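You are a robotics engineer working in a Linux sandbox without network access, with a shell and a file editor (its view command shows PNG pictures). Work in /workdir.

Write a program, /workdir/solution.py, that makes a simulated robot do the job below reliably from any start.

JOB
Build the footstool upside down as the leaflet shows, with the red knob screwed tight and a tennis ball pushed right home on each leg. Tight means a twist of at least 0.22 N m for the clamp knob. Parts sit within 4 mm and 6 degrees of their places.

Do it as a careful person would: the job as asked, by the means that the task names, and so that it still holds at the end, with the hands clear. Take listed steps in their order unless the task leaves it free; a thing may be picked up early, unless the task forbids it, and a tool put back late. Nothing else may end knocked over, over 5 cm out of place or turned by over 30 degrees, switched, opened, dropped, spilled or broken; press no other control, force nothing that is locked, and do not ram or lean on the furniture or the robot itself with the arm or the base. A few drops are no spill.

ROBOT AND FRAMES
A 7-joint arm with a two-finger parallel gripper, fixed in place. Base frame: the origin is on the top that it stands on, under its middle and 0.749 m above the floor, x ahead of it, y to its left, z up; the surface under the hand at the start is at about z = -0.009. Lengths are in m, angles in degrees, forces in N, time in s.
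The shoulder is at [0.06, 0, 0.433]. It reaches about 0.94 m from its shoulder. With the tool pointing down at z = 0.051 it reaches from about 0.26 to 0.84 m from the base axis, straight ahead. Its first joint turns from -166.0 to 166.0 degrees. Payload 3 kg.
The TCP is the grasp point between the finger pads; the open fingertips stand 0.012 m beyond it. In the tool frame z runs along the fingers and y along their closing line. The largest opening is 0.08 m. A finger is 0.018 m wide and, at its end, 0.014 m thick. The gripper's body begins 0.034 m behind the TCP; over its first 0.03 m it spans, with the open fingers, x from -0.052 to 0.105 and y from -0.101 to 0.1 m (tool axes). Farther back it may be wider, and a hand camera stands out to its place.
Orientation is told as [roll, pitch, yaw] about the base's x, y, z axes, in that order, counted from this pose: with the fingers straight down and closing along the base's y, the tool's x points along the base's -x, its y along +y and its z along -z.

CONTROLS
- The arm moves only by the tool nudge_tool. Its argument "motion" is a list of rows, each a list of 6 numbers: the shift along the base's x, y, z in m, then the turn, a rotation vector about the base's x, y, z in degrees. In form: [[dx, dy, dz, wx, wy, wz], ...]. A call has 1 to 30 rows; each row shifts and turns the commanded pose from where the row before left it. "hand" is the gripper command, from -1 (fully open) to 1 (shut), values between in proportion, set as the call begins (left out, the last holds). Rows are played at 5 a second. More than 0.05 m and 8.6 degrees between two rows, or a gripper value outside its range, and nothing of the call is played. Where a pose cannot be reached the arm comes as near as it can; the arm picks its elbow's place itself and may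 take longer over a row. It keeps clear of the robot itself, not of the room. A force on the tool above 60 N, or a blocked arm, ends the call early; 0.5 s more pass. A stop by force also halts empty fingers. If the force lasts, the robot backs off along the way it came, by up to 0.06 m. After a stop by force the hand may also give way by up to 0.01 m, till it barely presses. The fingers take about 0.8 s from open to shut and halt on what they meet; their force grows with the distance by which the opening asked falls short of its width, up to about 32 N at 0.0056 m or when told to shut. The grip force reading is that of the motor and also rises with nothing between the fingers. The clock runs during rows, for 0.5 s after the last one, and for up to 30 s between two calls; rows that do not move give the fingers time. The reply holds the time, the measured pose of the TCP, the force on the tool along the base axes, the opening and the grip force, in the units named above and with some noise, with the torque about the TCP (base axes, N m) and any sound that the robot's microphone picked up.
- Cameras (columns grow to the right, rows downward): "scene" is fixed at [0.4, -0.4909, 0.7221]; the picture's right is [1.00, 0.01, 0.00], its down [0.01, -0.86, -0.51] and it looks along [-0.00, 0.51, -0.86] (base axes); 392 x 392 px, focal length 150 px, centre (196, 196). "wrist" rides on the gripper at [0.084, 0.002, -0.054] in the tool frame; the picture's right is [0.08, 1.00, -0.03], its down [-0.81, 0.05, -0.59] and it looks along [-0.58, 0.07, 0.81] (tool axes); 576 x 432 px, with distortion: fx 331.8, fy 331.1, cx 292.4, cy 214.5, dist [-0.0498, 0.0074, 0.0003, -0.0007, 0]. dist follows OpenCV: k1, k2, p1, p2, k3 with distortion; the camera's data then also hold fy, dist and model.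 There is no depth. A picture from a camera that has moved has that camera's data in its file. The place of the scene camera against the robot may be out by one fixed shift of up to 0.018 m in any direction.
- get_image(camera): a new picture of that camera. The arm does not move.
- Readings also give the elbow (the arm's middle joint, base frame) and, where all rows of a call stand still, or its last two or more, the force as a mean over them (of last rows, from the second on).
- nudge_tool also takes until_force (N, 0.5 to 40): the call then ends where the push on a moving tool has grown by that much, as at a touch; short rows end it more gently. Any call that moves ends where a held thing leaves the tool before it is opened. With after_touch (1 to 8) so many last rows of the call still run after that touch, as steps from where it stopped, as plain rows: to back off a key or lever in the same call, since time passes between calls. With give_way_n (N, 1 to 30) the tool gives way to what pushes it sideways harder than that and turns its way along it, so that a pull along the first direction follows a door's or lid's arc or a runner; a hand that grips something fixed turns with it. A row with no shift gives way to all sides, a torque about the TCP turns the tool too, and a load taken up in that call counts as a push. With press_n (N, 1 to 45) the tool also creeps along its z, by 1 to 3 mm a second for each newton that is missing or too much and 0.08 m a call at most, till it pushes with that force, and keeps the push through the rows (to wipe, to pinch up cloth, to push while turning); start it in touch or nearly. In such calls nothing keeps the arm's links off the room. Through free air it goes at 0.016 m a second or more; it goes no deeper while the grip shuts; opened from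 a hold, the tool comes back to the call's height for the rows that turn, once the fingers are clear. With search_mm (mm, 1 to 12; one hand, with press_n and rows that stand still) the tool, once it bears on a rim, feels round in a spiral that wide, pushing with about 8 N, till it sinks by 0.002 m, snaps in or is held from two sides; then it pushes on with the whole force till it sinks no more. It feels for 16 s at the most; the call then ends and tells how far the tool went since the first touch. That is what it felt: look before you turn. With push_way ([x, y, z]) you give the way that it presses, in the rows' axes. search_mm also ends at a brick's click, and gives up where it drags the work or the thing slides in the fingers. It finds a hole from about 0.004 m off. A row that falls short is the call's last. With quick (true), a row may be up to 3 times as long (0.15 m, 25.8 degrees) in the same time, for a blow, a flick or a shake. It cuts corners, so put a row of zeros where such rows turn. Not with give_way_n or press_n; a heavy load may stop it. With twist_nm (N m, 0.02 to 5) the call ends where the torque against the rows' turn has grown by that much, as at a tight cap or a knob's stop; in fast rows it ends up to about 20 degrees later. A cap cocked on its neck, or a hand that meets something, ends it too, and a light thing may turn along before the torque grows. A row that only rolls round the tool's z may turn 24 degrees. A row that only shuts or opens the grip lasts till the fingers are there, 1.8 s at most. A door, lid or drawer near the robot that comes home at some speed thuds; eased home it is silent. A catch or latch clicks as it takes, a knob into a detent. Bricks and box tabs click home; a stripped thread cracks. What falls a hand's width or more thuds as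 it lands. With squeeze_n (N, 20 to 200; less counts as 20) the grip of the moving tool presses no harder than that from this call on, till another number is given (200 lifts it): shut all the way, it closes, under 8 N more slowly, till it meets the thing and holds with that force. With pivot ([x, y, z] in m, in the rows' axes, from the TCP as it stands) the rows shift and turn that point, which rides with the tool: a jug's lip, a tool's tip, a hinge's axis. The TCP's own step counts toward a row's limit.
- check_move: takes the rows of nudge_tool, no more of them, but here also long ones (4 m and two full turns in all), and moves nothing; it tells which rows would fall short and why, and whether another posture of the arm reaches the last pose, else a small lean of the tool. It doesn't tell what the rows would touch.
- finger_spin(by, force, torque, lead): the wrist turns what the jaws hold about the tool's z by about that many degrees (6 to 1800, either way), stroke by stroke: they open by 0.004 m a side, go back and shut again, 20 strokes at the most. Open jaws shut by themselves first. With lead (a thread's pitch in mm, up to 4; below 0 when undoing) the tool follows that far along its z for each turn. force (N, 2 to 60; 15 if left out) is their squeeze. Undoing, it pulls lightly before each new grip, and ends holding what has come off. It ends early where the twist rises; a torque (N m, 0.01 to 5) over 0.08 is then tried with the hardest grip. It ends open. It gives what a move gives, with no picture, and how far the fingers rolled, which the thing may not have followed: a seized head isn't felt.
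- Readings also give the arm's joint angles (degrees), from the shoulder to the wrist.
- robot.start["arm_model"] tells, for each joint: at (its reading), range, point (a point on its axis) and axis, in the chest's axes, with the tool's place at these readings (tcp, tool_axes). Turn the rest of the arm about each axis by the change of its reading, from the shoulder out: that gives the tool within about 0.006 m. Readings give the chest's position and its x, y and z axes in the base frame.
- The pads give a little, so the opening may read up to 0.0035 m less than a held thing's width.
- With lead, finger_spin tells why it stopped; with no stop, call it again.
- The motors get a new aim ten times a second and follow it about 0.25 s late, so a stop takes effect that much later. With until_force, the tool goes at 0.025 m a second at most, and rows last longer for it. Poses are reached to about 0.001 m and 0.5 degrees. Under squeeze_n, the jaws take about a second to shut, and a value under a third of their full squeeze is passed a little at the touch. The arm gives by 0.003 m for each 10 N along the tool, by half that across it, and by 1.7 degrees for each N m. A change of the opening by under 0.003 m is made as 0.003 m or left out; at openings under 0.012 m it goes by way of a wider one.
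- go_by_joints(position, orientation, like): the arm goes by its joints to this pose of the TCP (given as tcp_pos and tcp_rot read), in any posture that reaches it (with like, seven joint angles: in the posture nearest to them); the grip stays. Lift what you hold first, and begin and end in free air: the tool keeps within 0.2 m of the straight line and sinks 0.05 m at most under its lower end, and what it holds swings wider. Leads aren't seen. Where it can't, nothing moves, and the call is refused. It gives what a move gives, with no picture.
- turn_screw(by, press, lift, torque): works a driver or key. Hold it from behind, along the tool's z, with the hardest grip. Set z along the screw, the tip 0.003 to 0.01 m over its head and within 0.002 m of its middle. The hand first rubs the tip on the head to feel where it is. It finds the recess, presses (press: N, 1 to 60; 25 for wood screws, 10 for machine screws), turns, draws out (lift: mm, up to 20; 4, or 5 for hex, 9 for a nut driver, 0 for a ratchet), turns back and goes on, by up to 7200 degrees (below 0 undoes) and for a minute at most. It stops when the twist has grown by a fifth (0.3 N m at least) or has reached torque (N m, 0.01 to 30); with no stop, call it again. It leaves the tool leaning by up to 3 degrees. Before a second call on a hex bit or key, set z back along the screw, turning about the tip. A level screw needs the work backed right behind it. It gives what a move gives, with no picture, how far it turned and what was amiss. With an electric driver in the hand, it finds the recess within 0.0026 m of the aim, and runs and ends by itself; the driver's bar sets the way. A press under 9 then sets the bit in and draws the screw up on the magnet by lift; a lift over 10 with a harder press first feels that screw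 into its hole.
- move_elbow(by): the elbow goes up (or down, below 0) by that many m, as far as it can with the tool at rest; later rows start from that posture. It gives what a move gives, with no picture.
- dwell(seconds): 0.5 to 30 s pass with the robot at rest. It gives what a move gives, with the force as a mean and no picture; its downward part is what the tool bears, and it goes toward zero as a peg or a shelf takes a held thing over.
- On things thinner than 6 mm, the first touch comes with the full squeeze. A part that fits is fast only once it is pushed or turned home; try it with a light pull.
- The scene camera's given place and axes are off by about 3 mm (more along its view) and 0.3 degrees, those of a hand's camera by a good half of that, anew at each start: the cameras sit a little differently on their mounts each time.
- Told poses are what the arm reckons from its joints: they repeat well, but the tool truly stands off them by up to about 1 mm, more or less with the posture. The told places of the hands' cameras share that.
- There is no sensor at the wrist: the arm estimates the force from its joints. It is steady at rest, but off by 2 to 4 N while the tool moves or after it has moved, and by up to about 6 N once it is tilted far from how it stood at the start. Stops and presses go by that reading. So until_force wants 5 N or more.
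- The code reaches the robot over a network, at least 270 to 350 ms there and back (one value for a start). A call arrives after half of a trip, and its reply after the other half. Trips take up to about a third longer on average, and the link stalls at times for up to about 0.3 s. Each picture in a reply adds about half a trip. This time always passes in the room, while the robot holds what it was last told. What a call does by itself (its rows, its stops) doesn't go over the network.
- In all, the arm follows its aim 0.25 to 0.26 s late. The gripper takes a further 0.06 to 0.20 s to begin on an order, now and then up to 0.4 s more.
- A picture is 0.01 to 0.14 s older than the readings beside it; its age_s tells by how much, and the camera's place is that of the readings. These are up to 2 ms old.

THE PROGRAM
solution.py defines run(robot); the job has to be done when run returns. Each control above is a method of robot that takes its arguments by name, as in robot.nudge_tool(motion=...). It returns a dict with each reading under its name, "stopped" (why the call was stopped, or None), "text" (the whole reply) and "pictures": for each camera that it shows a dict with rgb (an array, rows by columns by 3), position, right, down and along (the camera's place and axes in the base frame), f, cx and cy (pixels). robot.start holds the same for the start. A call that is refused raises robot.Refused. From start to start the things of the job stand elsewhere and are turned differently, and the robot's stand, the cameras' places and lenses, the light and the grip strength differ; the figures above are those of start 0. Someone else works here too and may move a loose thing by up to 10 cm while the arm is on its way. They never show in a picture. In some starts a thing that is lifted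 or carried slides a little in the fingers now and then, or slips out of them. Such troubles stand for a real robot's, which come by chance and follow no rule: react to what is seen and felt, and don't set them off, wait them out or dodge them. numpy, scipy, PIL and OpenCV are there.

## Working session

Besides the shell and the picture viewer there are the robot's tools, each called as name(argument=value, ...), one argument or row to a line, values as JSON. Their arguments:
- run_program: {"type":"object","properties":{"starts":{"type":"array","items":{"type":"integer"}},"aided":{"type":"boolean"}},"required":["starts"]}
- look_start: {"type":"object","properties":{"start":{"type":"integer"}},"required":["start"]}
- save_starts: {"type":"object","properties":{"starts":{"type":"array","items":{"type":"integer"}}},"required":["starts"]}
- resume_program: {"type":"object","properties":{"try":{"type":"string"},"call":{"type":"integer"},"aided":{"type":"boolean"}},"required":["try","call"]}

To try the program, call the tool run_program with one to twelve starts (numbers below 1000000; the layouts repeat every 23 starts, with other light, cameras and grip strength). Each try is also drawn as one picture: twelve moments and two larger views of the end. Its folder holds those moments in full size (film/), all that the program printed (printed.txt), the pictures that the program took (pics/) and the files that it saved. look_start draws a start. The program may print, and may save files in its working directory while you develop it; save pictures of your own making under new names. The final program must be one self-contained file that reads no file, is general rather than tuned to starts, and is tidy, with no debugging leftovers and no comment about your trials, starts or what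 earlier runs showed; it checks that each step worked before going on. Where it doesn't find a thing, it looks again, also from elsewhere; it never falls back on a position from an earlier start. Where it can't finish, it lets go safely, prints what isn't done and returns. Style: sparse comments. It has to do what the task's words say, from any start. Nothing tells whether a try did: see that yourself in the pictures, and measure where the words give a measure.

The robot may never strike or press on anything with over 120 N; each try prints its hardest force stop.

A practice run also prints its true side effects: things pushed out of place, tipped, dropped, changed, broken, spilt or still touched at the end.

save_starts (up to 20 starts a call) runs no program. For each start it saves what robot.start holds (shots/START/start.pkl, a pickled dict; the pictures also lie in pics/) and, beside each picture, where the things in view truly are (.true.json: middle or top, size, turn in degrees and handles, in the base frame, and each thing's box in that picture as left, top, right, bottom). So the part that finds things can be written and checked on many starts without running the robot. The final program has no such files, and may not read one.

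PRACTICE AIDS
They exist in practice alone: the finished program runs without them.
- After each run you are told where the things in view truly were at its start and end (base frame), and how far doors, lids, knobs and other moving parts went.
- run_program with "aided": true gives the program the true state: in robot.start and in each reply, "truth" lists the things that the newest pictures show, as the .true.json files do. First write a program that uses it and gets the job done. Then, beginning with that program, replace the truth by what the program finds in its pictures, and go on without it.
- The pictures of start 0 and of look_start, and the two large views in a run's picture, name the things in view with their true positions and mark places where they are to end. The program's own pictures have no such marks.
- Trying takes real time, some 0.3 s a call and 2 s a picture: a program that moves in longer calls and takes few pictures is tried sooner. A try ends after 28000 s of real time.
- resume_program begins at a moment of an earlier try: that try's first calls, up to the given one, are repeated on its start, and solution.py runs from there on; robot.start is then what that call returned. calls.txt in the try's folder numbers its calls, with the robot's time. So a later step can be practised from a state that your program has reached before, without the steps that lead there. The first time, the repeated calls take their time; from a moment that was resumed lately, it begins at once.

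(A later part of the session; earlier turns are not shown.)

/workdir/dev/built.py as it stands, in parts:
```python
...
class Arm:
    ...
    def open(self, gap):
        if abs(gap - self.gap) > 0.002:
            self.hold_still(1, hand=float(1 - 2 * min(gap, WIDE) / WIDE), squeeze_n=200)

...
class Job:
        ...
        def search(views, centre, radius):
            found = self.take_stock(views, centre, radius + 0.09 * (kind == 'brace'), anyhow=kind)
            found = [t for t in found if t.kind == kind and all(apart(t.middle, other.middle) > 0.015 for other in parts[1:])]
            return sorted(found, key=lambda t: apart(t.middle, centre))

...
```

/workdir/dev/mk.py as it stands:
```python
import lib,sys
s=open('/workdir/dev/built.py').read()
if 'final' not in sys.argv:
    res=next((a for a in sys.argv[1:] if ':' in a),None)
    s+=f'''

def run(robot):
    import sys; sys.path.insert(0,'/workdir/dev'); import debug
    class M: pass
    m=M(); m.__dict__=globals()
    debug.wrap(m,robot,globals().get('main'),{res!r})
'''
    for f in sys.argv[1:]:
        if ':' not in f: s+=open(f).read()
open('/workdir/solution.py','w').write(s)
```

View /workdir/runs/030_start23/film.png

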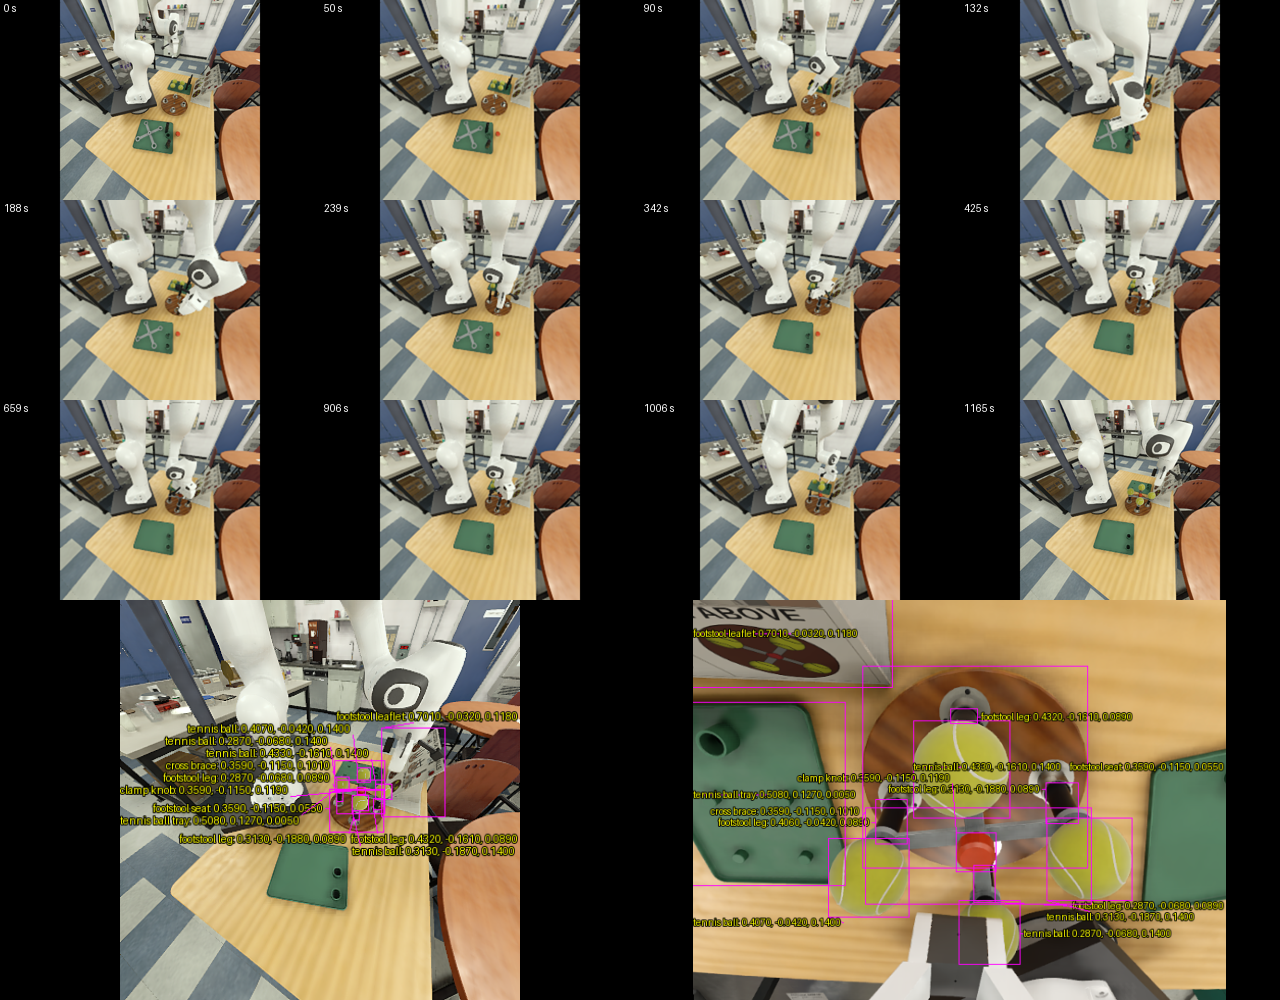

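```bash
cd /workdir; cp solution.py tmp/final_030.py; cd dev; python3 mk.py
```

```text
(no output)
```

run_program(
  starts=[24,25,26,27,28,29,30,31,32,33,34],
  aided=true,
)

```text
start 24: the program ran to its end; ended at 924 s after 361 calls; force stops 0; side effects: none; picture: runs/031_start24/film.png
truly, at the start (base frame, m): footstool leg middle [0.415, 0.46, 0.081], turned -80.0 degrees; footstool leg middle [0.343, -0.223, 0.081], turned -151.0 degrees; footstool leg middle [0.415, 0.39, 0.081], turned 158.0 degrees; footstool leg middle [0.342, -0.293, 0.081], turned -135.0 degrees; cross brace middle [0.223, -0.21, 0.009], turned 93.0 degrees; tennis ball middle [0.33, 0.44, 0.032], turned 114.0 degrees; tennis ball middle [0.33, 0.341, 0.032], turned 152.0 degrees; tennis ball middle [0.23, 0.44, 0.032], turned 132.0 degrees; tennis ball middle [0.23, 0.341, 0.032], turned 83.0 degrees; clamp knob middle [0.426, -0.181, 0.009], turned 150.0 degrees; tennis ball tray middle [0.315, 0.39, 0.012], turned -90.0 degrees; footstool leaflet middle [0.569, 0.393, 0.125], turned -93.0 degrees; footstool seat middle [0.314, 0.12, 0.066], turned -108.0 degrees
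truly, at the end (base frame, m): footstool leg middle [0.426, 0.177, 0.101], turned -79.0 degrees; footstool leg middle [0.304, 0.22, 0.101], turned 10.0 degrees; footstool leg middle [0.382, 0.055, 0.101], turned 88.0 degrees; footstool leg middle [0.26, 0.099, 0.101], turned -65.0 degrees; cross brace middle [0.342, 0.138, 0.114], turned 160.0 degrees; tennis ball middle [0.426, 0.177, 0.156], turned 45.0 degrees; tennis ball middle [0.26, 0.099, 0.156], turned 93.0 degrees; tennis ball middle [0.382, 0.055, 0.156], turned 122.0 degrees; tennis ball middle [0.304, 0.22, 0.156], turned 33.0 degrees; clamp knob middle [0.343, 0.137, 0.133], turned 8.0 degrees; footstool seat middle [0.343, 0.137, 0.066], turned -110.0 degrees; footstool leaflet middle [0.569, 0.393, 0.125], turned -93.0 degrees; tennis ball tray middle [0.315, 0.39, 0.012], turned -90.0 degrees

start 25: the program ran to its end; ended at 1556 s after 641 calls; force stops 4, the hardest at 76 N; side effects: none; picture: runs/031_start25/film.png
truly, at the start (base frame, m): footstool leg middle [0.623, 0.098, 0.079], turned 11.0 degrees; footstool leg middle [0.209, -0.381, 0.079], turned 139.0 degrees; footstool leg middle [0.575, 0.047, 0.079], turned -134.0 degrees; footstool leg middle [0.17, -0.439, 0.079], turned -171.0 degrees; cross brace middle [0.09, -0.315, 0.007], turned 67.0 degrees; tennis ball middle [0.548, 0.142, 0.03], turned 94.0 degrees; tennis ball middle [0.479, 0.07, 0.03], turned 7.0 degrees; tennis ball middle [0.511, 0.219, 0.03], turned 88.0 degrees; tennis ball middle [0.407, 0.138, 0.03], turned 89.0 degrees; clamp knob middle [0.261, -0.329, 0.011], turned -37.0 degrees; tennis ball tray middle [0.503, 0.116, 0.01], turned -134.0 degrees
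truly, at the end (base frame, m): footstool leg middle [0.396, -0.201, 0.099], turned -54.0 degrees; footstool leg middle [0.408, -0.072, 0.099], turned 114.0 degrees; footstool leg middle [0.266, -0.188, 0.099], turned 112.0 degrees; footstool leg middle [0.28, -0.06, 0.099], turned -146.0 degrees; cross brace middle [0.337, -0.13, 0.112], turned 84.0 degrees; tennis ball middle [0.396, -0.201, 0.153], turned 4.0 degrees; tennis ball middle [0.28, -0.06, 0.153], turned 85.0 degrees; tennis ball middle [0.266, -0.188, 0.154], turned -118.0 degrees; tennis ball middle [0.408, -0.072, 0.153], turned 73.0 degrees; clamp knob middle [0.337, -0.13, 0.131], turned -165.0 degrees; footstool seat middle [0.337, -0.13, 0.064], turned 174.0 degrees; footstool leaflet middle [0.69, -0.034, 0.118], turned -134.0 degrees; brace tray middle [0.126, -0.325, 0.01], turned -125.0 degrees; tennis ball tray middle [0.503, 0.115, 0.01], turned -134.0 degrees

start 26: the program ran to its end; ended at 1002 s after 441 calls; force stops 0; side effects: none; picture: runs/031_start26/film.png
truly, at the start (base frame, m): footstool leg middle [0.636, 0.086, 0.069], turned 47.0 degrees; footstool leg middle [0.36, 0.605, 0.069], turned -112.0 degrees; footstool leg middle [0.606, 0.144, 0.069], turned 9.0 degrees; footstool leg middle [0.321, 0.656, 0.069], turned 119.0 degrees; cross brace middle [0.47, 0.672, 0.002], turned -58.0 degrees; tennis ball middle [0.697, 0.14, 0.023], turned -91.0 degrees; tennis ball middle [0.654, 0.221, 0.023], turned 160.0 degrees; tennis ball middle [0.779, 0.183, 0.023], turned 15.0 degrees; tennis ball middle [0.736, 0.265, 0.023], turned 173.0 degrees; clamp knob middle [0.386, 0.562, 0.005], turned 3.0 degrees; footstool leaflet middle [0.492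, 0.04, 0.118], turned 121.0 degrees; footstool seat middle [0.542, 0.422, 0.054], turned 116.0 degrees; tennis ball tray middle [0.688, 0.187, 0.004], turned 118.0 degrees
truly, at the end (base frame, m): footstool leg middle [0.515, 0.344, 0.087], turned -166.0 degrees; footstool leg middle [0.623, 0.397, 0.087], turned 115.0 degrees; cross brace middle [0.542, 0.425, 0.099], turned -64.0 degrees; tennis ball middle [0.463, 0.453, 0.138], turned -85.0 degrees; tennis ball middle [0.57, 0.505, 0.138], turned -156.0 degrees; tennis ball middle [0.624, 0.398, 0.138], turned 20.0 degrees; tennis ball middle [0.515, 0.344, 0.138], turned -141.0 degrees; clamp knob middle [0.542, 0.425, 0.117], turned -67.0 degrees; footstool seat middle [0.542, 0.425, 0.054], turned 116.0 degrees; tennis ball tray middle [0.689, 0.187, 0.004], turned 118.0 degrees; footstool leaflet middle [0.492, 0.04, 0.118], turned 121.0 degrees; brace tray middle [0.436, 0.67, 0.004], turned 127.0 degrees

start 27: the program ran to its end; ended at 882 s after 351 calls; force stops 0; side effects: none; picture: runs/031_start27/film.png
truly, at the start (base frame, m): footstool leg middle [0.793, 0.375, 0.077], turned 35.0 degrees; footstool leg middle [0.349, -0.132, 0.077], turned -17.0 degrees; footstool leg middle [0.752, 0.321, 0.077], turned 29.0 degrees; footstool leg middle [0.3, -0.209, 0.077], turned -82.0 degrees; cross brace middle [0.268, -0.062, 0.008], turned -50.0 degrees; tennis ball middle [0.716, 0.409, 0.03], turned 18.0 degrees; tennis ball middle [0.658, 0.332, 0.03], turned 48.0 degrees; tennis ball middle [0.673, 0.477, 0.03], turned 135.0 degrees; tennis ball middle [0.581, 0.39, 0.03], turned -147.0 degrees; clamp knob middle [0.402, -0.106, 0.012], turned 82.0 degrees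; footstool seat middle [0.507, 0.156, 0.063], turned -150.0 degrees; tennis ball tray middle [0.675, 0.379, 0.011], turned -127.0 degrees
truly, at the end (base frame, m): footstool leg middle [0.592, 0.136, 0.097], turned 26.0 degrees; footstool leg middle [0.529, 0.243, 0.097], turned 84.0 degrees; footstool leg middle [0.484, 0.073, 0.097], turned 89.0 degrees; footstool leg middle [0.421, 0.181, 0.097], turned -52.0 degrees; cross brace middle [0.506, 0.158, 0.109], turned 30.0 degrees; tennis ball middle [0.484, 0.073, 0.149], turned 27.0 degrees; tennis ball middle [0.421, 0.181, 0.15], turned 68.0 degrees; tennis ball middle [0.592, 0.136, 0.149], turned 154.0 degrees; tennis ball middle [0.529, 0.243, 0.149], turned 174.0 degrees; clamp knob middle [0.506, 0.158, 0.128], turned -139.0 degrees; footstool seat middle [0.506, 0.158, 0.063], turned -150.0 degrees; footstool leaflet middle [0.885, 0.229, 0.124], turned -129.0 degrees; tennis ball tray middle [0.675, 0.379, 0.011], turned -127.0 degrees

start 28: the program ran to its end; ended at 901 s after 344 calls; force stops 0; side effects: none; picture: runs/031_start28/film.png
truly, at the start (base frame, m): footstool leg middle [0.331, 0.624, 0.081], turned -124.0 degrees; footstool leg middle [0.441, 0.026, 0.081], turned 72.0 degrees; footstool leg middle [0.341, 0.555, 0.081], turned -39.0 degrees; footstool leg middle [0.482, -0.03, 0.081], turned 115.0 degrees; cross brace middle [0.325, -0.045, 0.01], turned 133.0 degrees; tennis ball middle [0.25, 0.592, 0.033], turned -131.0 degrees; tennis ball middle [0.265, 0.494, 0.033], turned 37.0 degrees; tennis ball middle [0.171, 0.715, 0.029], turned -88.0 degrees; tennis ball middle [0.167, 0.479, 0.033], turned -168.0 degrees; clamp knob middle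 [0.403, 0.05, 0.013], turned 66.0 degrees; footstool seat middle [0.306, 0.279, 0.066], turned -116.0 degrees; footstool leaflet middle [0.489, 0.598, 0.125], turned -83.0 degrees; tennis ball tray middle [0.243, 0.54, 0.012], turned -82.0 degrees
truly, at the end (base frame, m): footstool leg middle [0.392, 0.31, 0.101], turned -119.0 degrees; footstool leg middle [0.276, 0.365, 0.101], turned 146.0 degrees; footstool leg middle [0.336, 0.194, 0.101], turned -54.0 degrees; footstool leg middle [0.22, 0.249, 0.101], turned 0.0 degrees; cross brace middle [0.307, 0.279, 0.114], turned -116.0 degrees; tennis ball middle [0.336, 0.194, 0.155], turned 134.0 degrees; tennis ball middle [0.22, 0.249, 0.155], turned 41.0 degrees; tennis ball middle [0.392, 0.31, 0.155], turned 167.0 degrees; tennis ball middle [0.276, 0.365, 0.155], turned -165.0 degrees; clamp knob middle [0.306, 0.279, 0.133], turned -46.0 degrees; footstool seat middle [0.306, 0.279, 0.066], turned -116.0 degrees; footstool leaflet middle [0.489, 0.598, 0.125], turned -83.0 degrees; tennis ball tray middle [0.242, 0.541, 0.012], turned -82.0 degrees; brace tray middle [0.362, -0.032, 0.012], turned -53.0 degrees

start 29: the program ran to its end; ended at 942 s after 364 calls; force stops 1, the hardest at 60 N; side effects: none; picture: runs/031_start29/film.png
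truly, at the start (base frame, m): footstool leg middle [0.79, 0.207, 0.073], turned -20.0 degrees; footstool leg middle [0.09, 0.245, 0.073], turned 108.0 degrees; footstool leg middle [0.725, 0.206, 0.073], turned 135.0 degrees; footstool leg middle [0.061, 0.274, 0.073], turned 98.0 degrees; cross brace middle [0.18, 0.341, 0.006], turned -143.0 degrees; tennis ball middle [0.771, 0.285, 0.027], turned 9.0 degrees; tennis ball middle [0.678, 0.284, 0.027], turned 89.0 degrees; tennis ball middle [0.769, 0.377, 0.027], turned -175.0 degrees; tennis ball middle [0.677, 0.376, 0.027], turned 140.0 degrees; clamp knob middle [0.19, 0.207, 0.009], turned -42.0 degrees; footstool leaflet middle [0.735, 0.049, 0.119], turned -176.0 degrees; footstool seat middle [0.457, 0.267, 0.059], turned -118.0 degrees; tennis ball tray middle [0.724, 0.298, 0.009], turned -179.0 degrees
truly, at the end (base frame, m): footstool leg middle [0.482, 0.186, 0.091], turned 32.0 degrees; footstool leg middle [0.54, 0.291, 0.091], turned 99.0 degrees; footstool leg middle [0.377, 0.244, 0.091], turned -144.0 degrees; footstool leg middle [0.434, 0.35, 0.091], turned 20.0 degrees; cross brace middle [0.458, 0.267, 0.103], turned 152.0 degrees; tennis ball middle [0.482, 0.186, 0.142], turned 70.0 degrees; tennis ball middle [0.434, 0.35, 0.142], turned 80.0 degrees; tennis ball middle [0.54, 0.291, 0.142], turned -174.0 degrees; tennis ball middle [0.377, 0.244, 0.142], turned -139.0 degrees; clamp knob middle [0.458, 0.268, 0.121], turned -137.0 degrees; footstool seat middle [0.458, 0.268, 0.059], turned -119.0 degrees; tennis ball tray middle [0.724, 0.298, 0.009], turned -179.0 degrees; footstool leaflet middle [0.735, 0.049, 0.119], turned -176.0 degrees

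start 30: the program ran to its end; ended at 1060 s after 443 calls; force stops 22, the hardest at 163 N; side effects: none; picture: runs/031_start30/film.png
truly, at the start (base frame, m): footstool leg middle [0.618, 0.115, 0.074], turned -165.0 degrees; footstool leg middle [0.218, -0.381, 0.074], turned 106.0 degrees; footstool leg middle [0.567, 0.069, 0.074], turned 112.0 degrees; footstool leg middle [0.176, -0.436, 0.074], turned 125.0 degrees; cross brace middle [0.1, -0.298, 0.003], turned -37.0 degrees; tennis ball middle [0.547, 0.164, 0.025], turned 126.0 degrees; tennis ball middle [0.473, 0.097, 0.025], turned -100.0 degrees; tennis ball middle [0.48, 0.238, 0.025], turned 80.0 degrees; tennis ball middle [0.406, 0.171, 0.025], turned -43.0 degrees; clamp knob middle [0.244, -0.328, 0.006], turned -169.0 degrees; tennis ball tray middle [0.5, 0.142, 0.005], turned -138.0 degrees; footstool leaflet middle [0.699, -0.02, 0.12], turned -131.0 degrees
truly, at the end (base frame, m): footstool leg middle [0.406, -0.162, 0.094], turned 141.0 degrees; footstool leg middle [0.386, -0.035, 0.094], turned 74.0 degrees; footstool leg middle [0.278, -0.182, 0.094], turned 60.0 degrees; footstool leg middle [0.258, -0.054, 0.094], turned 147.0 degrees; cross brace middle [0.333, -0.108, 0.107], turned 9.0 degrees; tennis ball middle [0.406, -0.162, 0.148], turned 63.0 degrees; tennis ball middle [0.258, -0.054, 0.148], turned -141.0 degrees; tennis ball middle [0.278, -0.182, 0.148], turned -151.0 degrees; tennis ball middle [0.386, -0.035, 0.148], turned -49.0 degrees; clamp knob middle [0.332, -0.108, 0.126], turned -105.0 degrees; footstool seat middle [0.332, -0.108, 0.059], turned -171.0 degrees; footstool leaflet middle [0.699, -0.02, 0.12], turned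 -131.0 degrees; brace tray middle [0.138, -0.321, 0.005], turned -127.0 degrees; tennis ball tray middle [0.5, 0.142, 0.005], turned -138.0 degrees

start 31: the program ran to its end; ended at 1248 s after 514 calls; force stops 0; side effects: none; picture: runs/031_start31/film.png
truly, at the start (base frame, m): footstool leg middle [0.093, -0.701, 0.08], turned 38.0 degrees; footstool leg middle [0.194, -0.024, 0.08], turned -50.0 degrees; footstool leg middle [0.101, -0.633, 0.08], turned 107.0 degrees; footstool leg middle [0.19, 0.045, 0.08], turned 2.0 degrees; cross brace middle [0.339, -0.003, 0.009], turned -89.0 degrees; tennis ball middle [0.179, -0.691, 0.032], turned -127.0 degrees; tennis ball middle [0.189, -0.593, 0.032], turned -148.0 degrees; tennis ball middle [0.276, -0.702, 0.032], turned -178.0 degrees; tennis ball middle [0.287, -0.604, 0.032], turned 79.0 degrees; clamp knob middle [0.196, -0.066, 0.013], turned -63.0 degrees; footstool leaflet middle [-0.054, -0.622, 0.124], turned 83.0 degrees; tennis ball tray middle [0.199, -0.643, 0.012], turned 84.0 degrees; footstool seat middle [0.203, -0.348, 0.065], turned 72.0 degrees
truly, at the end (base frame, m): footstool leg middle [0.244, -0.429, 0.099], turned 71.0 degrees; footstool leg middle [0.162, -0.268, 0.099], turned -58.0 degrees; footstool leg middle [0.283, -0.307, 0.099], turned 99.0 degrees; footstool leg middle [0.122, -0.39, 0.099], turned -66.0 degrees; cross brace middle [0.203, -0.348, 0.112], turned 162.0 degrees; tennis ball middle [0.179, -0.691, 0.032], turned -127.0 degrees; tennis ball middle [0.19, -0.593, 0.032], turned -151.0 degrees; tennis ball middle [0.276, -0.702, 0.032], turned -178.0 degrees; tennis ball middle [0.287, -0.604, 0.032], turned 79.0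 degrees; clamp knob middle [0.196, -0.066, 0.013], turned -63.0 degrees

start 32: the program ran to its end; ended at 1433 s after 624 calls; force stops 3, the hardest at 101 N; side effects: none; picture: runs/031_start32/film.png
truly, at the start (base frame, m): footstool leg middle [0.587, 0.182, 0.078], turned -40.0 degrees; footstool leg middle [0.239, -0.299, 0.078], turned -165.0 degrees; footstool leg middle [0.575, 0.125, 0.078], turned -124.0 degrees; footstool leg middle [0.211, -0.361, 0.078], turned -84.0 degrees; cross brace middle [0.133, -0.257, 0.008], turned -105.0 degrees; tennis ball middle [0.538, 0.214, 0.031], turned 152.0 degrees; tennis ball middle [0.479, 0.137, 0.031], turned 173.0 degrees; tennis ball middle [0.526, 0.347, 0.027], turned -43.0 degrees; tennis ball middle [0.402, 0.196, 0.031], turned 173.0 degrees; clamp knob middle [0.331, -0.29, 0.008], turned 50.0 degrees; tennis ball tray middle [0.497, 0.184, 0.011], turned -127.0 degrees; footstool leaflet middle [0.701, 0.049, 0.127], turned -127.0 degrees; footstool seat middle [0.33, -0.042, 0.063], turned -137.0 degrees
truly, at the end (base frame, m): footstool leg middle [0.402, -0.082, 0.098], turned -71.0 degrees; footstool leg middle [0.379, 0.043, 0.098], turned -96.0 degrees; footstool leg middle [0.277, -0.104, 0.098], turned 127.0 degrees; footstool leg middle [0.254, 0.02, 0.098], turned -56.0 degrees; cross brace middle [0.328, -0.031, 0.11], turned 10.0 degrees; tennis ball middle [0.277, -0.105, 0.151], turned 163.0 degrees; tennis ball middle [0.254, 0.02, 0.152], turned 112.0 degrees; tennis ball middle [0.402, -0.082, 0.151], turned -48.0 degrees; tennis ball middle [0.379, 0.042, 0.151], turned -176.0 degrees; clamp knob middle [0.328, -0.031, 0.129], turned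 -139.0 degrees; footstool seat middle [0.328, -0.031, 0.063], turned -170.0 degrees; footstool leaflet middle [0.701, 0.049, 0.127], turned -127.0 degrees; tennis ball tray middle [0.502, 0.183, 0.011], turned -126.0 degrees; brace tray middle [0.151, -0.257, 0.011], turned -115.0 degrees

start 33: the program ran to its end; ended at 939 s after 405 calls; force stops 0; side effects: none; picture: runs/031_start33/film.png
truly, at the start (base frame, m): footstool leg middle [0.577, 0.337, 0.074], turned 101.0 degrees; footstool leg middle [-0.021, 0.66, 0.074], turned 49.0 degrees; footstool leg middle [0.522, 0.375, 0.074], turned 82.0 degrees; footstool leg middle [-0.081, 0.69, 0.074], turned -13.0 degrees; cross brace middle [0.038, 0.767, 0.006], turned -108.0 degrees; tennis ball middle [0.607, 0.415, 0.028], turned 171.0 degrees; tennis ball middle [0.528, 0.468, 0.028], turned -19.0 degrees; tennis ball middle [0.66, 0.493, 0.028], turned 92.0 degrees; tennis ball middle [0.582, 0.546, 0.028], turned -117.0 degrees; clamp knob middle [0.037, 0.619, 0.009], turned -138.0 degrees
truly, at the end (base frame, m): footstool leg middle [0.228, 0.649, 0.093], turned -176.0 degrees; footstool leg middle [0.255, 0.529, 0.093], turned 1.0 degrees; footstool leg middle [0.349, 0.676, 0.093], turned 74.0 degrees; footstool leg middle [0.376, 0.556, 0.093], turned -22.0 degrees; cross brace middle [0.302, 0.602, 0.105], turned -167.0 degrees; tennis ball middle [0.228, 0.649, 0.145], turned 174.0 degrees; tennis ball middle [0.349, 0.676, 0.145], turned -16.0 degrees; tennis ball middle [0.376, 0.556, 0.145], turned 65.0 degrees; tennis ball middle [0.255, 0.529, 0.145], turned -65.0 degrees; clamp knob middle [0.302, 0.602, 0.124], turned -154.0 degrees; footstool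 seat middle [0.302, 0.602, 0.059], turned -167.0 degrees; tennis ball tray middle [0.576, 0.453, 0.008], turned 146.0 degrees; footstool leaflet middle [0.428, 0.256, 0.118], turned 148.0 degrees

start 34: the program ran to its end; ended at 1050 s after 480 calls; force stops 0; side effects: fs leg3 on the floor; picture: runs/031_start34/film.png
truly, at the start (base frame, m): footstool leg middle [0.792, 0.113, 0.078], turned -64.0 degrees; footstool leg middle [0.267, -0.32, 0.078], turned 128.0 degrees; footstool leg middle [0.737, 0.07, 0.078], turned 91.0 degrees; footstool leg middle [0.217, -0.369, 0.078], turned 88.0 degrees; cross brace middle [0.173, -0.229, 0.007], turned 39.0 degrees; tennis ball middle [0.724, 0.168, 0.029], turned -8.0 degrees; tennis ball middle [0.646, 0.106, 0.029], turned 148.0 degrees; tennis ball middle [0.663, 0.246, 0.029], turned -106.0 degrees; tennis ball middle [0.584, 0.185, 0.029], turned -170.0 degrees; clamp knob middle [0.321, -0.257, 0.01], turned 42.0 degrees; tennis ball tray middle [0.676, 0.149, 0.009], turned -142.0 degrees; footstool seat middle [0.441, -0.04, 0.063], turned -176.0 degrees; footstool leaflet middle [0.832, -0.045, 0.125], turned -143.0 degrees
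truly, at the end (base frame, m): footstool leg middle [0.792, 0.113, 0.078], turned -64.0 degrees; footstool leg middle [0.479, 0.036, 0.098], turned -106.0 degrees; footstool leg middle [0.737, 0.07, 0.078], turned 91.0 degrees; cross brace middle [0.173, -0.229, 0.007], turned 39.0 degrees; tennis ball middle [0.724, 0.168, 0.029], turned -8.0 degrees; tennis ball middle [0.646, 0.106, 0.029], turned 148.0 degrees; tennis ball middle [0.663, 0.246, 0.029], turned -106.0 degrees; tennis ball middle [0.584, 0.185, 0.029], turned -170.0 degrees; clamp knob middle [0.321, -0.257, 0.01], turned 42.0 degrees
```

```bash
cd /workdir/dev; python3 ev.py 031
```

```text
== 031_start24 #51 findseat; #86 got leg tilt 0.2/0 pitch 30; #150 REAL SLIP; #173 got brace tilt 7.2/7 pitch 0; #249 TIGHT True [0.23, 0.53]; #286 got ball tilt 0.0/0 pitch 30; #361 The footstool is built.
== 031_start25 #52 findseat; #87 got leg tilt 0.1/0 pitch 30; #138 stuck x11; #192 putdown; #197 the leg did not go on.; #290 findseat; #334 FORCE 68; #335 FORCE 60; #336 FORCE 76; #354 TIGHT True [0.27, 0.38, 0.41, 0.18, 0.66]; #393 got ball tilt 0.0/6 pitch 30; #403 stuck x11; #471 putdown; #479 the ball did not go on.; #495 got ball tilt 32.0/31 pitch 31; #496 REAL SLIP; #521 got ball tilt 136.8/136 pitch 119; #521 there is no clear way.; #542 findseat x2; #608 FORCE 73; #641 The footstool is built.
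== 031_start26 #147 stuck; #288 TIGHT False [0.28, 0.23, 0.27, 0.35, 0.27, 0.1, 0.32]; #320 TIGHT True [0.39, 0.41]; #441 The footstool is built.
== 031_start27 #243 TIGHT True [0.41, 0.1, 0.2, 0.71]; #351 The footstool is built.
== 031_start28 #228 TIGHT True [0.12, 0.2, 0.5]; #344 The footstool is built.
== 031_start29 #51 go_by_joints was refused: it found no way there; nothing moved.; #128 got leg tilt 0.0/0 pitch 20; #169 FORCE 60; #170 got knob tilt 0.0/5 pitch -20; #177 findseat; #184 stuck x2; #255 TIGHT True [0.17, 0.17, 0.48]; #363 The footstool is built.
== 031_start30 #51 FORCE 60; #57 findseat; #91 REAL SLIP; #104 got leg tilt 0.2/0 pitch 30; #236 FORCE 76; #237 FORCE 126; #238 FORCE 150 x2; #240 FORCE 144; #241 FORCE 106; #242 FORCE 151; #243 FORCE 145; #244 FORCE 147; #246 FORCE 104; #247 FORCE 130; #248 FORCE 103; #249 FORCE 131; #250 FORCE 157; #251 FORCE 163; #252 FORCE 78; #253 FORCE 75; #254 FORCE 78; #255 FORCE 81; #256 FORCE 96; #257 FORCE 115; #310 TIGHT False [0.07, -0.18, 0.05, 0.13, 0.17, 0.42, 0.31]; #332 TIGHT True [0.67]; #369 got ball tilt 0.0/0 pitch 30; #442 The footstool is built.
== 031_start31 #53 got leg tilt 0.2/0 pitch 60; #74 got leg tilt 0.1/0 pitch 60; #85 stuck x11; #131 putdown; #136 the leg did not go on.; #154 got leg tilt 90.3/90 pitch 90; #166 findseat; #175 stuck; #187 findseat; #247 REAL SLIP; #284 the brace is nowhere to be seen. x7; #514 Not done: brace, knob, ball 1, ball 2, ball 3, ball 4.
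== 031_start32 #52 FORCE 74; #59 findseat; #95 REAL SLIP; #107 got leg tilt 0.1/0 pitch 30; #171 got brace tilt 0.0/0 pitch -12; #171 putdown; #190 got brace tilt 0.0/0 pitch -12; #225 FORCE 101; #238 the knob is not in its place.; #268 got knob tilt 89.8/90 pitch 90; #268 putdown; #329 there is no clear way. x2; #341 findseat; #343 short x3; #438 TIGHT False [-0.04, 0.03, 0.03, -0.06, -0.05, 0.13, -0.11]; #484 FORCE 88; #510 TIGHT True [0.1, 0.04, 0.34, 0.18, 1.14]; #547 got ball tilt 0.0/0 pitch 30 x2; #623 The footstool is built.
== 031_start33 #279 TIGHT True [0.38, 0.08, 0.19, 0.26, 0.27, 0.33, 0.57]; #405 The footstool is built.
== 031_start34 #82 stuck x11; #145 putdown; #152 the leg did not go on.; #178 findseat; #178 the leg cannot be brought to its place.; #179 putdown; #195 got leg tilt 0.2/0 pitch 20; #202 stuck x8; #246 the leg is not in its place.; #294 the leg is nowhere to be seen. x5; #480 Not done: leg 2, leg 3, leg 4, brace, knob, ball 1, ball 2, ball 3, ba
```

```bash
cd /workdir/dev; cat lg.sh; ./lg.sh 031_start30 44 57 170; ./lg.sh 031_start30 222 264 190
```

```text
#!/bin/bash
awk -v a=$2 -v b=$3 '{ if (match($1,/^#[0-9]+/)) n=substr($1,2)+0; if (n>=a && n<=b) print }' /workdir/runs/$1/log.txt | grep -v " view " | sed -E 's/motio=1x\[0. 0. 0. 0. 0. 0.\]//; s/motio=//; s/ squee=200//; s/ Tz [-0-9.]+//; s/err \[[^]]*\] //; s/ +/ /g; s/\[ /[/g; s/ yaw .*//; s/(-?0\. ?){3}\]/]/; s/ t[0-9]+ / /' | cut -c1-${4:-170}
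 #44 go_by [-57 -20 46 172 27 30 -70] -> [331.3 -102.5 224.4] [2.3 4.2 33.1] F [-1.7 1.3 1.4] gap 79.9 
 #45 go_by [-9 -9 -14 173 -12 21 -190] -> [330.7 -103.5 199.8] [0.1 -5. 177.8] F [-0.9 1.5 0.5] gap 79.9 
 CAL seat [332.9 -104.2 -10. ] s1.00 tool [-0.1 -0.8 0.6] tilt 0.0/0
 FOUND leg [176.1 -436.7 -6.9] s0.97 tool [0.3 0.7 1. ] tilt 0.0/0
 FOUND leg [618.2 116.5 -6.3] s0.96 tool [0.2 -1.5 0.4] tilt 0.0/0
 FOUND leg [566.7 69.7 -6.2] s0.91 tool [-0.3 -0.7 0.4] tilt 0.0/0
 FOUND leg [217.9 -380.7 -6.9] s0.91 tool [-0. -0.3 1.1] tilt 0.0/0
 FOUND brace [99.1 -297.9 -7.4] s0.99 tool [-0.7 -0.1 2.7] tilt 0.0/0
 FOUND knob [244.2 -327.9 -6.3] s0.99 tool [0.3 -0.1 0.9] tilt 0.0/0
 FOUND ball [473.4 98.4 23.7] s1.00 tool [0.4 -1.4 0. ] tilt 0.0/0
 FOUND ball [406.2 171.7 23.7] s0.99 tool [0.1 -0.7 -0. ] tilt 0.0/0
 FOUND ball [546.7 165.6 24. ] s0.97 tool [-0.4 -1.6 -0.2] tilt 0.0/0
 FOUND ball [479.6 239. 23.7] s0.97 tool [-0.4 -0.9 0. ] tilt 0.0/0
 #47 go_by [-20 21 0 156 0 4 -154] -> [421.5 -128.3 114.6] [-0.2 0.1 134.7] F [-1.1 0.1 0.1] gap 79.9 
 #48 nudge hand=-0.375 -> [421.4 -128.1 114.6] [-0.2 0.1 134.9] F [-1. -0.2 0.1] gap 55.0 
 #49 nudge 17x[0. -0. -80. ] until=8 -> [421.2 -128.1 34.8] [-0.2 0.1 134.9] F [-1.5 2.1 0.3] gap 55.0 
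 #50 nudge hand=1.0 -> [421. -128.2 34.8] [0. 0.1 134.9] F [-0.1 1.9 -1.8] gap 31.6 
 #51 nudge 11x[30.3 -11.9 0.2 ] -> [427.9 -129.6 35. ] [-0.2 0. 135.4] F [-0.2 1.1 2.4] gap 31.6 row 5: passed its limit at 60 N (the readings 
 #52 nudge hand=-0.375 -> [427.3 -131.5 35.4] [0. 0. 134.7] F [-1. 0.6 -1.3] gap 54.7 
 #53 nudge 4x[0. 0. 80. ] -> [426.7 -130.1 114.9] [0. 0.1 135.2] F [-1.7 0.9 -1. ] gap 54.7 
 #54 go_by [-34 -11 0 154 0 38 -154] -> [395.1 -230.3 300.1] [-0.2 0.2 120.1] F [-1.2 0.8 -0.2] gap 54.7 
 #56 go_by [2 -24 0 157 0 46 107] -> [432. 11.8 342.8] [-0.1 -0.2 -105.2] F [-2.5 1. -0.5] gap 54.7 
 FINDSEAT seat [337.7 -105.7 -10. ] s1.00 tool [0.2 -0.4 0.6] tilt 0.0/0
STEP leg 0 at #57 cpu 41
 #222 nudge hand=1.0 -> [335.7 -105. 134.9] [0. 0. 37.5] F [3.6 0.6 -6.3] gap 32.3 
 #223 nudge 1x[0. 0. 0. 0. 0. -2.] press=8 -> [334.2 -105.3 134.9] [-0.1 0.1 35.5] F [-12.8 1.3 20.7] gap 32.3 
 #224 nudge 1x[0. 0. 0. 0. 0. -2.] press=8 -> [334.5 -104.8 135. ] [-0.1 0.3 33.9] F [-16.9 1.5 25.4] gap 32.3 
 #225 nudge 1x[0. 0. 0. 0. 0. -2.] press=8 -> [334.7 -105.5 135.1] [-0.1 -0.2 31.9] F [-2.9 -1.3 -1.9] gap 32.3 
 #226 nudge 1x[0. 0. 0. 0. 0. -2.] press=8 -> [334.8 -105.5 135.1] [-0.1 -0.2 30.2] F [-7.4 -0.7 9.5] gap 32.3 
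 #227 nudge 1x[0. 0. 0. 0. 0. -2.] press=8 -> [334.8 -105.5 135.1] [-0.1 -0.2 28. ] F [-2.3 -4.5 3.1] gap 32.2 
 #228 nudge 1x[0. 0. 0. 0. 0. -2.] press=8 -> [334.9 -105.5 135.1] [-0.1 0. 26.1] F [-5.2 -3.1 -1.2] gap 32.2 
 #229 nudge 1x[0. 0. 0. 0. 0. -2.] press=8 -> [334.9 -105.5 135.2] [-0.1 -0.1 24.1] F [-4.2 -4.7 4.4] gap 32.2 
 #230 nudge 1x[0. 0. 0. 0. 0. -2.] press=8 -> [334.9 -105.5 135.1] [-0.2 -0.2 22.1] F [-7.5 -1.3 13.5] gap 32.2 
 #231 nudge hand=-0.275 -> [335.1 -105.4 135.1] [-0.2 -0.2 22.2] F [-1.8 1. -0.1] gap 51.2 
 SEAT True seat [334.5 -105.3 -10. ] s1.00 tool [-0.8 0.4 0.6] tilt 0.0/0
 #233 nudge 3x[-0.4 0.2 0.1 0.1 0.3 12.9] -> [335.7 -104.2 133.1] [0.2 0.3 34.5] F [-0.7 0.5 0.3] gap 51.2 
 #234 nudge 1x[-1.2 -1.1 2.1 0. -0.4 0.5] -> [334. -105.3 135.7] [0.1 -0.2 34.9] F [-1.6 3. -0.5] gap 51.2 
 #235 nudge hand=1.0 -> [333.5 -105.3 135.6] [0.2 -0.3 34.7] F [-1.1 -4.9 -1.4] gap 32.5 
 #236 nudge 1x[0. 0. 0. 0. 0. -2.] press=8 -> [332.1 -104.3 135.2] [0. -0.2 34.7] F [-3.3 -0.1 -11.7] gap 32.3 row 1: passed its limit at 76 N (the readings 
 #237 nudge 1x[0. 0. 0. 0. 0. -2.] press=8 -> [326.6 -104.1 135.1] [0.1 -0.2 34.3] F [0.1 1.9 -12.8] gap 32.1 row 1: passed its limit at 126 N (the reading 
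 #238 nudge 1x[0. 0. 0. 0. 0. -2.] press=8 -> [320.9 -106.6 135.3] [-0.1 -0.1 33.9] F [-5.9 3.1 -9.1] gap 32.1 row 1: passed its limit at 150 N (the reading 
 #239 nudge 1x[0. 0. 0. 0. 0. -2.] press=8 -> [305.4 -106.1 135.7] [0.1 -0.1 33.4] F [-5.4 4.7 -8.9] gap 32.1 row 1: passed its limit at 150 N (the reading 
 #240 nudge 1x[0. 0. 0. 0. 0. -2.] press=8 -> [301.1 -102.4 135.3] [0.1 -0.1 33.5] F [0.8 -3. -14.4] gap 32.1 row 1: passed its limit at 144 N (the reading 
 #241 nudge 1x[0. 0. 0. 0. 0. -2.] press=8 -> [299.4 -98.7 135.2] [0.1 -0.1 33.6] F [1.5 -0.4 -13.9] gap 31.9 row 1: passed its limit at 106 N (the reading 
 #242 nudge 1x[0. 0. 0. 0. 0. -2.] press=8 -> [295.5 -91.2 134.9] [0.1 -0.4 33.3] F [0.4 -2.8 -10.2] gap 32.1 row 1: passed its limit at 151 N (the reading 
 #243 nudge 1x[0. 0. 0. 0. 0. -2.] press=8 -> [293.8 -88.2 135.3] [0. -0.6 33.2] F [-6.2 12. 0.5] gap 31.9 row 1: passed its limit at 145 N (the reading 
 #244 nudge hand=-0.275 -> [290. -77.8 135.3] [-0.1 -0.8 32.7] F [-1.5 2.3 -0.3] gap 51.0 row 1: passed its limit at 147 N (the reading 
 SEAT False seat [334.5 -105.3 -10. ] s1.00 tool [-23.9 -49. 1. ] tilt 0.0/0
 #246 nudge 3x[44.5 -27.5 -0.1 -0.4 0.7 2.3] -> [289.7 -76.5 135.4] [0.4 -0.9 32.7] F [-0.3 2.2 -18.1] gap 31.9 row 2: passed its limit at 104 N (the reading 
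 #247 nudge 3x[44.8 -28.8 -0.2 -0.8 0.5 2.3] -> [289.3 -74.3 134.8] [0.3 -1. 32.4] F [-8.5 4.5 9.6] gap 32.1 row 1: passed its limit at 130 N (the reading 
 #248 nudge hand=1.0 -> [289.7 -71.5 134.9] [0.2 -1. 31.7] F [-3.7 0.6 0.9] gap 31.9 row 1: passed its limit at 103 N (the reading 
 #249 nudge 1x[0. 0. 0. 0. 0. -2.] press=8 -> [288.4 -68.6 134.8] [0.4 -1.1 31.2] F [-0.3 -2.5 -7.3] gap 32.1 row 1: passed its limit at 131 N (the reading 
 #250 nudge 1x[0. 0. 0. 0. 0. -2.] press=8 -> [287.3 -64.6 135.1] [0.2 -1.4 30.7] F [-3.5 4.7 0.2] gap 32.1 row 1: passed its limit at 157 N (the reading 
 #251 nudge 1x[0. 0. 0. 0. 0. -2.] press=8 -> [279.5 -55.6 135.1] [1.6 -2. 29.7] F [-5.3 4.9 -9.2] gap 32.1 row 1: passed its limit at 163 N (the reading 
 #252 nudge 1x[0. 0. 0. 0. 0. -2.] press=8 -> [279.7 -52.4 132.7] [1.3 -2.3 29.2] F [-3.1 9. 1.7] gap 32.2 row 1: passed its limit at 78 N (the readings 
 #253 nudge 1x[0. 0. 0. 0. 0. -2.] press=8 -> [281.2 -48.3 130.4] [1. -2.6 28.6] F [4.6 -2.3 -11.8] gap 32.2 row 1: passed its limit at 75 N (the readings 
 #254 nudge 1x[0. 0. 0. 0. 0. -2.] press=8 -> [281.2 -46.6 130.1] [0.5 -2.8 26.8] F [-0.3 0.4 -12.5] gap 32.1 row 1: passed its limit at 78 N (the readings 
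 #255 nudge 1x[0. 0. 0. 0. 0. -2.] press=8 -> [281.6 -46.2 129.6] [0.2 -2.6 25.7] F [-3.6 0.5 2.4] gap 32.2 row 1: passed its limit at 81 N (the readings 
 #256 nudge 1x[0. 0. 0. 0. 0. -2.] press=8 -> [281.4 -44.8 129.7] [0. -2.3 25.2] F [-14.9 17. 53.9] gap 32.3 row 1: passed its limit at 96 N (the readings 
 #257 nudge hand=-0.275 -> [283.1 -35.8 129.8] [0. -2.4 21.7] F [-5.7 -0.8 0.4] gap 42.3 row 1: passed its limit at 115 N (the reading 
 SEAT False seat [334.5 -105.3 -10. ] s1.00 tool [-23.1 -83.8 1.5] tilt 0.0/0
 #259 nudge 5x[51.4 -69.5 5.4 -1.1 2.1 13.3] -> [331. -103.8 134.4] [0.7 0.3 35.3] F [-13.5 4.6 -5.8] gap 33.3 
 #260 nudge 1x[3.5 -1.5 0.8 -0.4 -0.6 -0.3] -> [333.6 -103.3 135.5] [0.2 -0.1 34.8] F [-16.6 13. 1.9] gap 34.2 
 #261 nudge hand=1.0 -> [338.8 -106.5 133.7] [-0.2 -0.6 34.7] F [-8. 4.4 -0.3] gap 31.9 
 #262 nudge 1x[0. 0. 0. 0. 0. -2.] press=8 -> [338.7 -107.2 133.2] [-0.8 -0.5 32.9] F [0. 0.5 -0.3] gap 32.1 
 #263 nudge 1x[0. 0. 0. 0. 0. -2.] press=8 -> [338.8 -107.3 132.9] [-0.6 -0.5 31.2] F [1.4 -3.5 -1. ] gap 32.1 
 #264 nudge 1x[0. 0. 0. 0. 0. -2.] press=8 -> [338.8 -107.4 132.8] [-0.8 -0.7 29.3] F [2.5 -4.5 2.8] gap 32.1 
```

```bash
cd /workdir/dev; cat > ch.py <<'E'
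import re,glob,sys,numpy as np
for f in sorted(sum((glob.glob(f'/workdir/runs/{p}*/log.txt') for p in sys.argv[1:]),[])):
    rows=[];q=None;q0=None
    for l in open(f):
        if 'go_by' in l: q=re.search(r'\[(.*?)\]',l)[1].split()
        if re.search(r'1x\[ 0.  0.  0.  0.  0. -2.\]',l):
            m=re.search(r'-> t\d+ \[(.*?)\] \[(.*?)\] F \[(.*?)\] Tz (\S+) gap (\S+)',l)
            rows.append([*map(float,m[1].split()),*map(float,m[2].split()),*map(float,m[3].split()),float(m[4]),float(m[5]),'limit' in l]); q0=q0 or q
    if rows:
        a=np.array(rows); print(f[14:-8],len(a),'r %.0f'%np.hypot(a[0,0]-60,a[0,1]),'relyaw %.0f'%((a[0,5]-np.degrees(np.arctan2(a[0,1],a[0,0]-60))+180)%360-180),'Fsd',a[:,6:9].std(0).round(1),'gap',a[:,10].mean().round(1),'stops',int(a[:,11].sum()),' '.join(q0))
E
python3 ch.py 024 025 028 029 031; grep -n "^236\b\|^237\b\|^51\b" /workdir/runs/031_start30/calls.txt | cut -c1-700
```

```text
024_start1 168 r 280 relyaw 55 Fsd [0.4 0.7 1.2] gap 0.0 stops 0 25 -13 0 177 0 16 -55
024_start21 24 r 673 relyaw 29 Fsd [2.4 1.3 1.5] gap 31.9 stops 0 49 39 0 98 0 43 -30
024_start3 24 r 637 relyaw -9 Fsd [1.3 1.5 1.8] gap 30.1 stops 0 41 35 0 107 0 38 7
024_start5 64 r 372 relyaw -67 Fsd [1.1 1.6 1.4] gap 32.6 stops 0 49 0 0 161 0 18 66
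51:51 122.6 s nudge_tool
236:236 643.6 s nudge_tool
237:237 647.9 s nudge_toolTraceback (most recent call last):
  File "/workdir/dev/ch.py", line 5, in <module>
    if 'go_by' in l: q=re.search(r'\[(.*?)\]',l)[1].split()
                       ~~~~~~~~~~~~~~~~~~~~~~~~~^^^
TypeError: 'NoneType' object is not subscriptable
```

```bash
cd /workdir/dev; ./lg.sh 031_start32 48 59 170; ./lg.sh 031_start25 44 52 170 | grep -v FOUND;  ./lg.sh 031_start25 330 338 190; ./lg.sh 031_start32 478 486 190
```

```text
 #48 go_by [-11 18 1 159 -11 2 -192] -> [420.6 -45.6 119.8] [0.1 -0.3 -167.5] F [-0.1 -0.3 0.1] gap 80.0 
 #49 nudge hand=-0.375 -> [420.1 -45.6 120.1] [0.2 -0.2 -167.4] F [-0.5 -0.5 0.1] gap 55.0 
 #50 nudge 16x[0. 0. -80. ] until=8 -> [419.6 -45.7 39.9] [0.1 -0.2 -167.4] F [-1.5 -0.1 0.3] gap 55.0 
 #51 nudge hand=1.0 -> [419.5 -47.6 40.3] [0.3 -0.4 -168.1] F [0.4 -11.7 0.5] gap 32.2 
 #52 nudge 14x[39.5 -6.1 0. ] -> [443.5 -52.3 40.9] [0.2 -0.7 -168.7] F [-0.4 -7.3 1. ] gap 32.2 row 11: passed its limit at 74 N (the reading 
 #53 nudge hand=-0.375 -> [443.5 -51. 41.9] [-0.1 -0.6 -168.5] F [-1.4 0.3 -0.1] gap 55.2 
 #54 nudge 5x[0. 0. 80. ] -> [443.1 -51.5 120.5] [-0.1 -0.6 -168.5] F [0.1 0.2 -0.7] gap 55.2 
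 #55 go_by [-17 14 7 156 -11 10 -191] -> [442.7 -51.4 145.1] [-0.1 -0.6 -168.5] F [-0.5 0.1 0. ] gap 55.2 
 #56 go_by [-18 -13 0 153 0 40 -153] -> [447.7 -123.2 312.2] [0. -0.1 134.7] F [-0.4 -1.2 -0.1] gap 55.2 
 #58 go_by [15 -36 0 165 0 52 105] -> [368. 84.5 355.9] [0.1 0. -89.9] F [-0.9 -0.8 1.1] gap 55.2 
 FINDSEAT seat [350.2 -43. -3.7] s1.00 tool [-0. 0.2 -0.4] tilt 0.0/0
STEP leg 0 at #59 cpu 32
 #44 nudge 16x[0. 0. -80. ] until=8 -> [404.1 -151.1 39.6] [0. -0.3 127.1] F [0.6 0.8 0.2] gap 55.0 
 #45 nudge hand=1.0 -> [404. -150.9 39.7] [-0.1 -0.3 127.1] F [0.9 3.6 3.7] gap 31.6 
 #46 nudge 14x[36.4 -16.1 -0.2 ] -> [440.8 -167.3 39. ] [0.1 0. 127.3] F [-1.3 0. -0.5] gap 31.6 
 #47 nudge hand=-0.375 -> [440.4 -166.1 39.6] [0.1 0.1 126.9] F [2.6 -0.2 -0.2] gap 54.6 
 #48 nudge 4x[0. 0. 80. ] -> [439.5 -166.1 119.5] [0.1 0. 126.9] F [0.2 -0.4 0.4] gap 54.6 
 #49 go_by [-33 -9 0 149 0 40 -153] -> [420.7 -232.2 308.5] [-0.1 -0.2 120.3] F [1. -0.9 -1. ] gap 54.6 
 #51 go_by [2 -34 0 164 0 50 107] -> [388. 9.4 351.3] [0.2 -0.2 -104.8] F [0.9 -2. 0.6] gap 54.6 
 FINDSEAT seat [354.4 -129.9 -4.6] s1.00 tool [-1. -0.3 0.4] tilt 0.0/0
STEP leg 0 at #52 cpu 37
 #330 nudge 1x[0.7 -0.5 2. -0.1 -0.3 1. ] -> [345.3 -120.1 140.4] [-0.4 0. -176.5] F [1.9 0.2 -0.4] gap 51.1 
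 #331 nudge hand=1.0 -> [345.1 -119.8 140.1] [-0.1 0.3 -176.6] F [-4.1 1.4 9.6] gap 32.8 
 #332 nudge 1x[0. 0. 0. 0. 0. -2.] press=8 -> [345. -120.1 140.2] [-0.2 0. -178.6] F [0.7 -0.3 -7.7] gap 32.8 
 #333 nudge 1x[0. 0. 0. 0. 0. -2.] press=8 -> [344.7 -120.2 139.7] [0. 0. 179.8] F [-6. 2.1 5.4] gap 32.8 
 #334 nudge 1x[0. 0. 0. 0. 0. -2.] press=8 -> [345. -120.5 139.8] [0. 0.1 179.4] F [1.7 -1. -8.2] gap 32.8 row 1: passed its limit at 68 N (the readings 
 #335 nudge 1x[0. 0. 0. 0. 0. -2.] press=8 -> [345. -120.4 139.8] [0. 0.2 179.5] F [2.8 -0.1 -9.8] gap 32.8 row 1: passed its limit at 60 N (the readings 
 #336 nudge 1x[0. 0. 0. 0. 0. -2.] press=8 -> [345.2 -120.3 139.5] [0. 0.7 179.9] F [-7.5 7.4 27.4] gap 32.8 row 1: passed its limit at 76 N (the readings 
 #337 nudge 1x[0. 0. 0. 0. 0. -2.] press=8 -> [344.7 -120.4 139.6] [0.1 0.7 178.7] F [-10.5 -1.9 11.6] gap 32.8 
 #338 nudge 1x[0. 0. 0. 0. 0. -2.] press=8 -> [344.8 -120.3 139.6] [0.2 0.9 177. ] F [-3.8 -1.7 8. ] gap 32.8 
 #478 nudge 1x[0. 0. 0. 0. 0. -2.] press=8 -> [327.7 -32. 138.4] [0.2 -0.2 13.5] F [-3.5 1.8 14.9] gap 32.0 
 #479 nudge 1x[0. 0. 0. 0. 0. -2.] press=8 -> [327.7 -32. 138.4] [0.2 -0.3 11.3] F [-1.9 -0.2 6.3] gap 32.1 
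 #480 nudge 1x[0. 0. 0. 0. 0. -2.] press=8 -> [327.7 -32. 138.3] [0.2 -0.3 9.2] F [-0.5 4.4 4.1] gap 32.1 
 #481 nudge 1x[0. 0. 0. 0. 0. -2.] press=8 -> [327.7 -32. 138.3] [0.2 -0.3 7.2] F [-3.8 6.2 16.5] gap 32.1 
 #482 nudge 1x[0. 0. 0. 0. 0. -2.] press=8 -> [327.7 -31.9 138.2] [0.2 -0.2 5.2] F [-0.3 4.4 4.3] gap 32.1 
 #483 nudge 1x[0. 0. 0. 0. 0. -2.] press=8 -> [327.7 -31.9 138.2] [0.2 -0.2 3.2] F [0.4 -2.7 1.4] gap 32.1 
 #484 nudge hand=-0.275 -> [327.3 -30.5 138.3] [0. -0.5 2.9] F [-0.7 1.5 1. ] gap 37.8 row 1: passed its limit at 88 N (the readings 
 SEAT True seat [327.5 -31.7 -3.7] s1.00 tool [0.5 0.3 -0.4] tilt 0.0/0
 #486 nudge 3x[0.2 -1.2 0.3 -0.1 0.5 15.2] -> [327.9 -32.2 138.5] [0.3 -0.1 17.9] F [-1.1 2. 2.5] gap 37.8 
```

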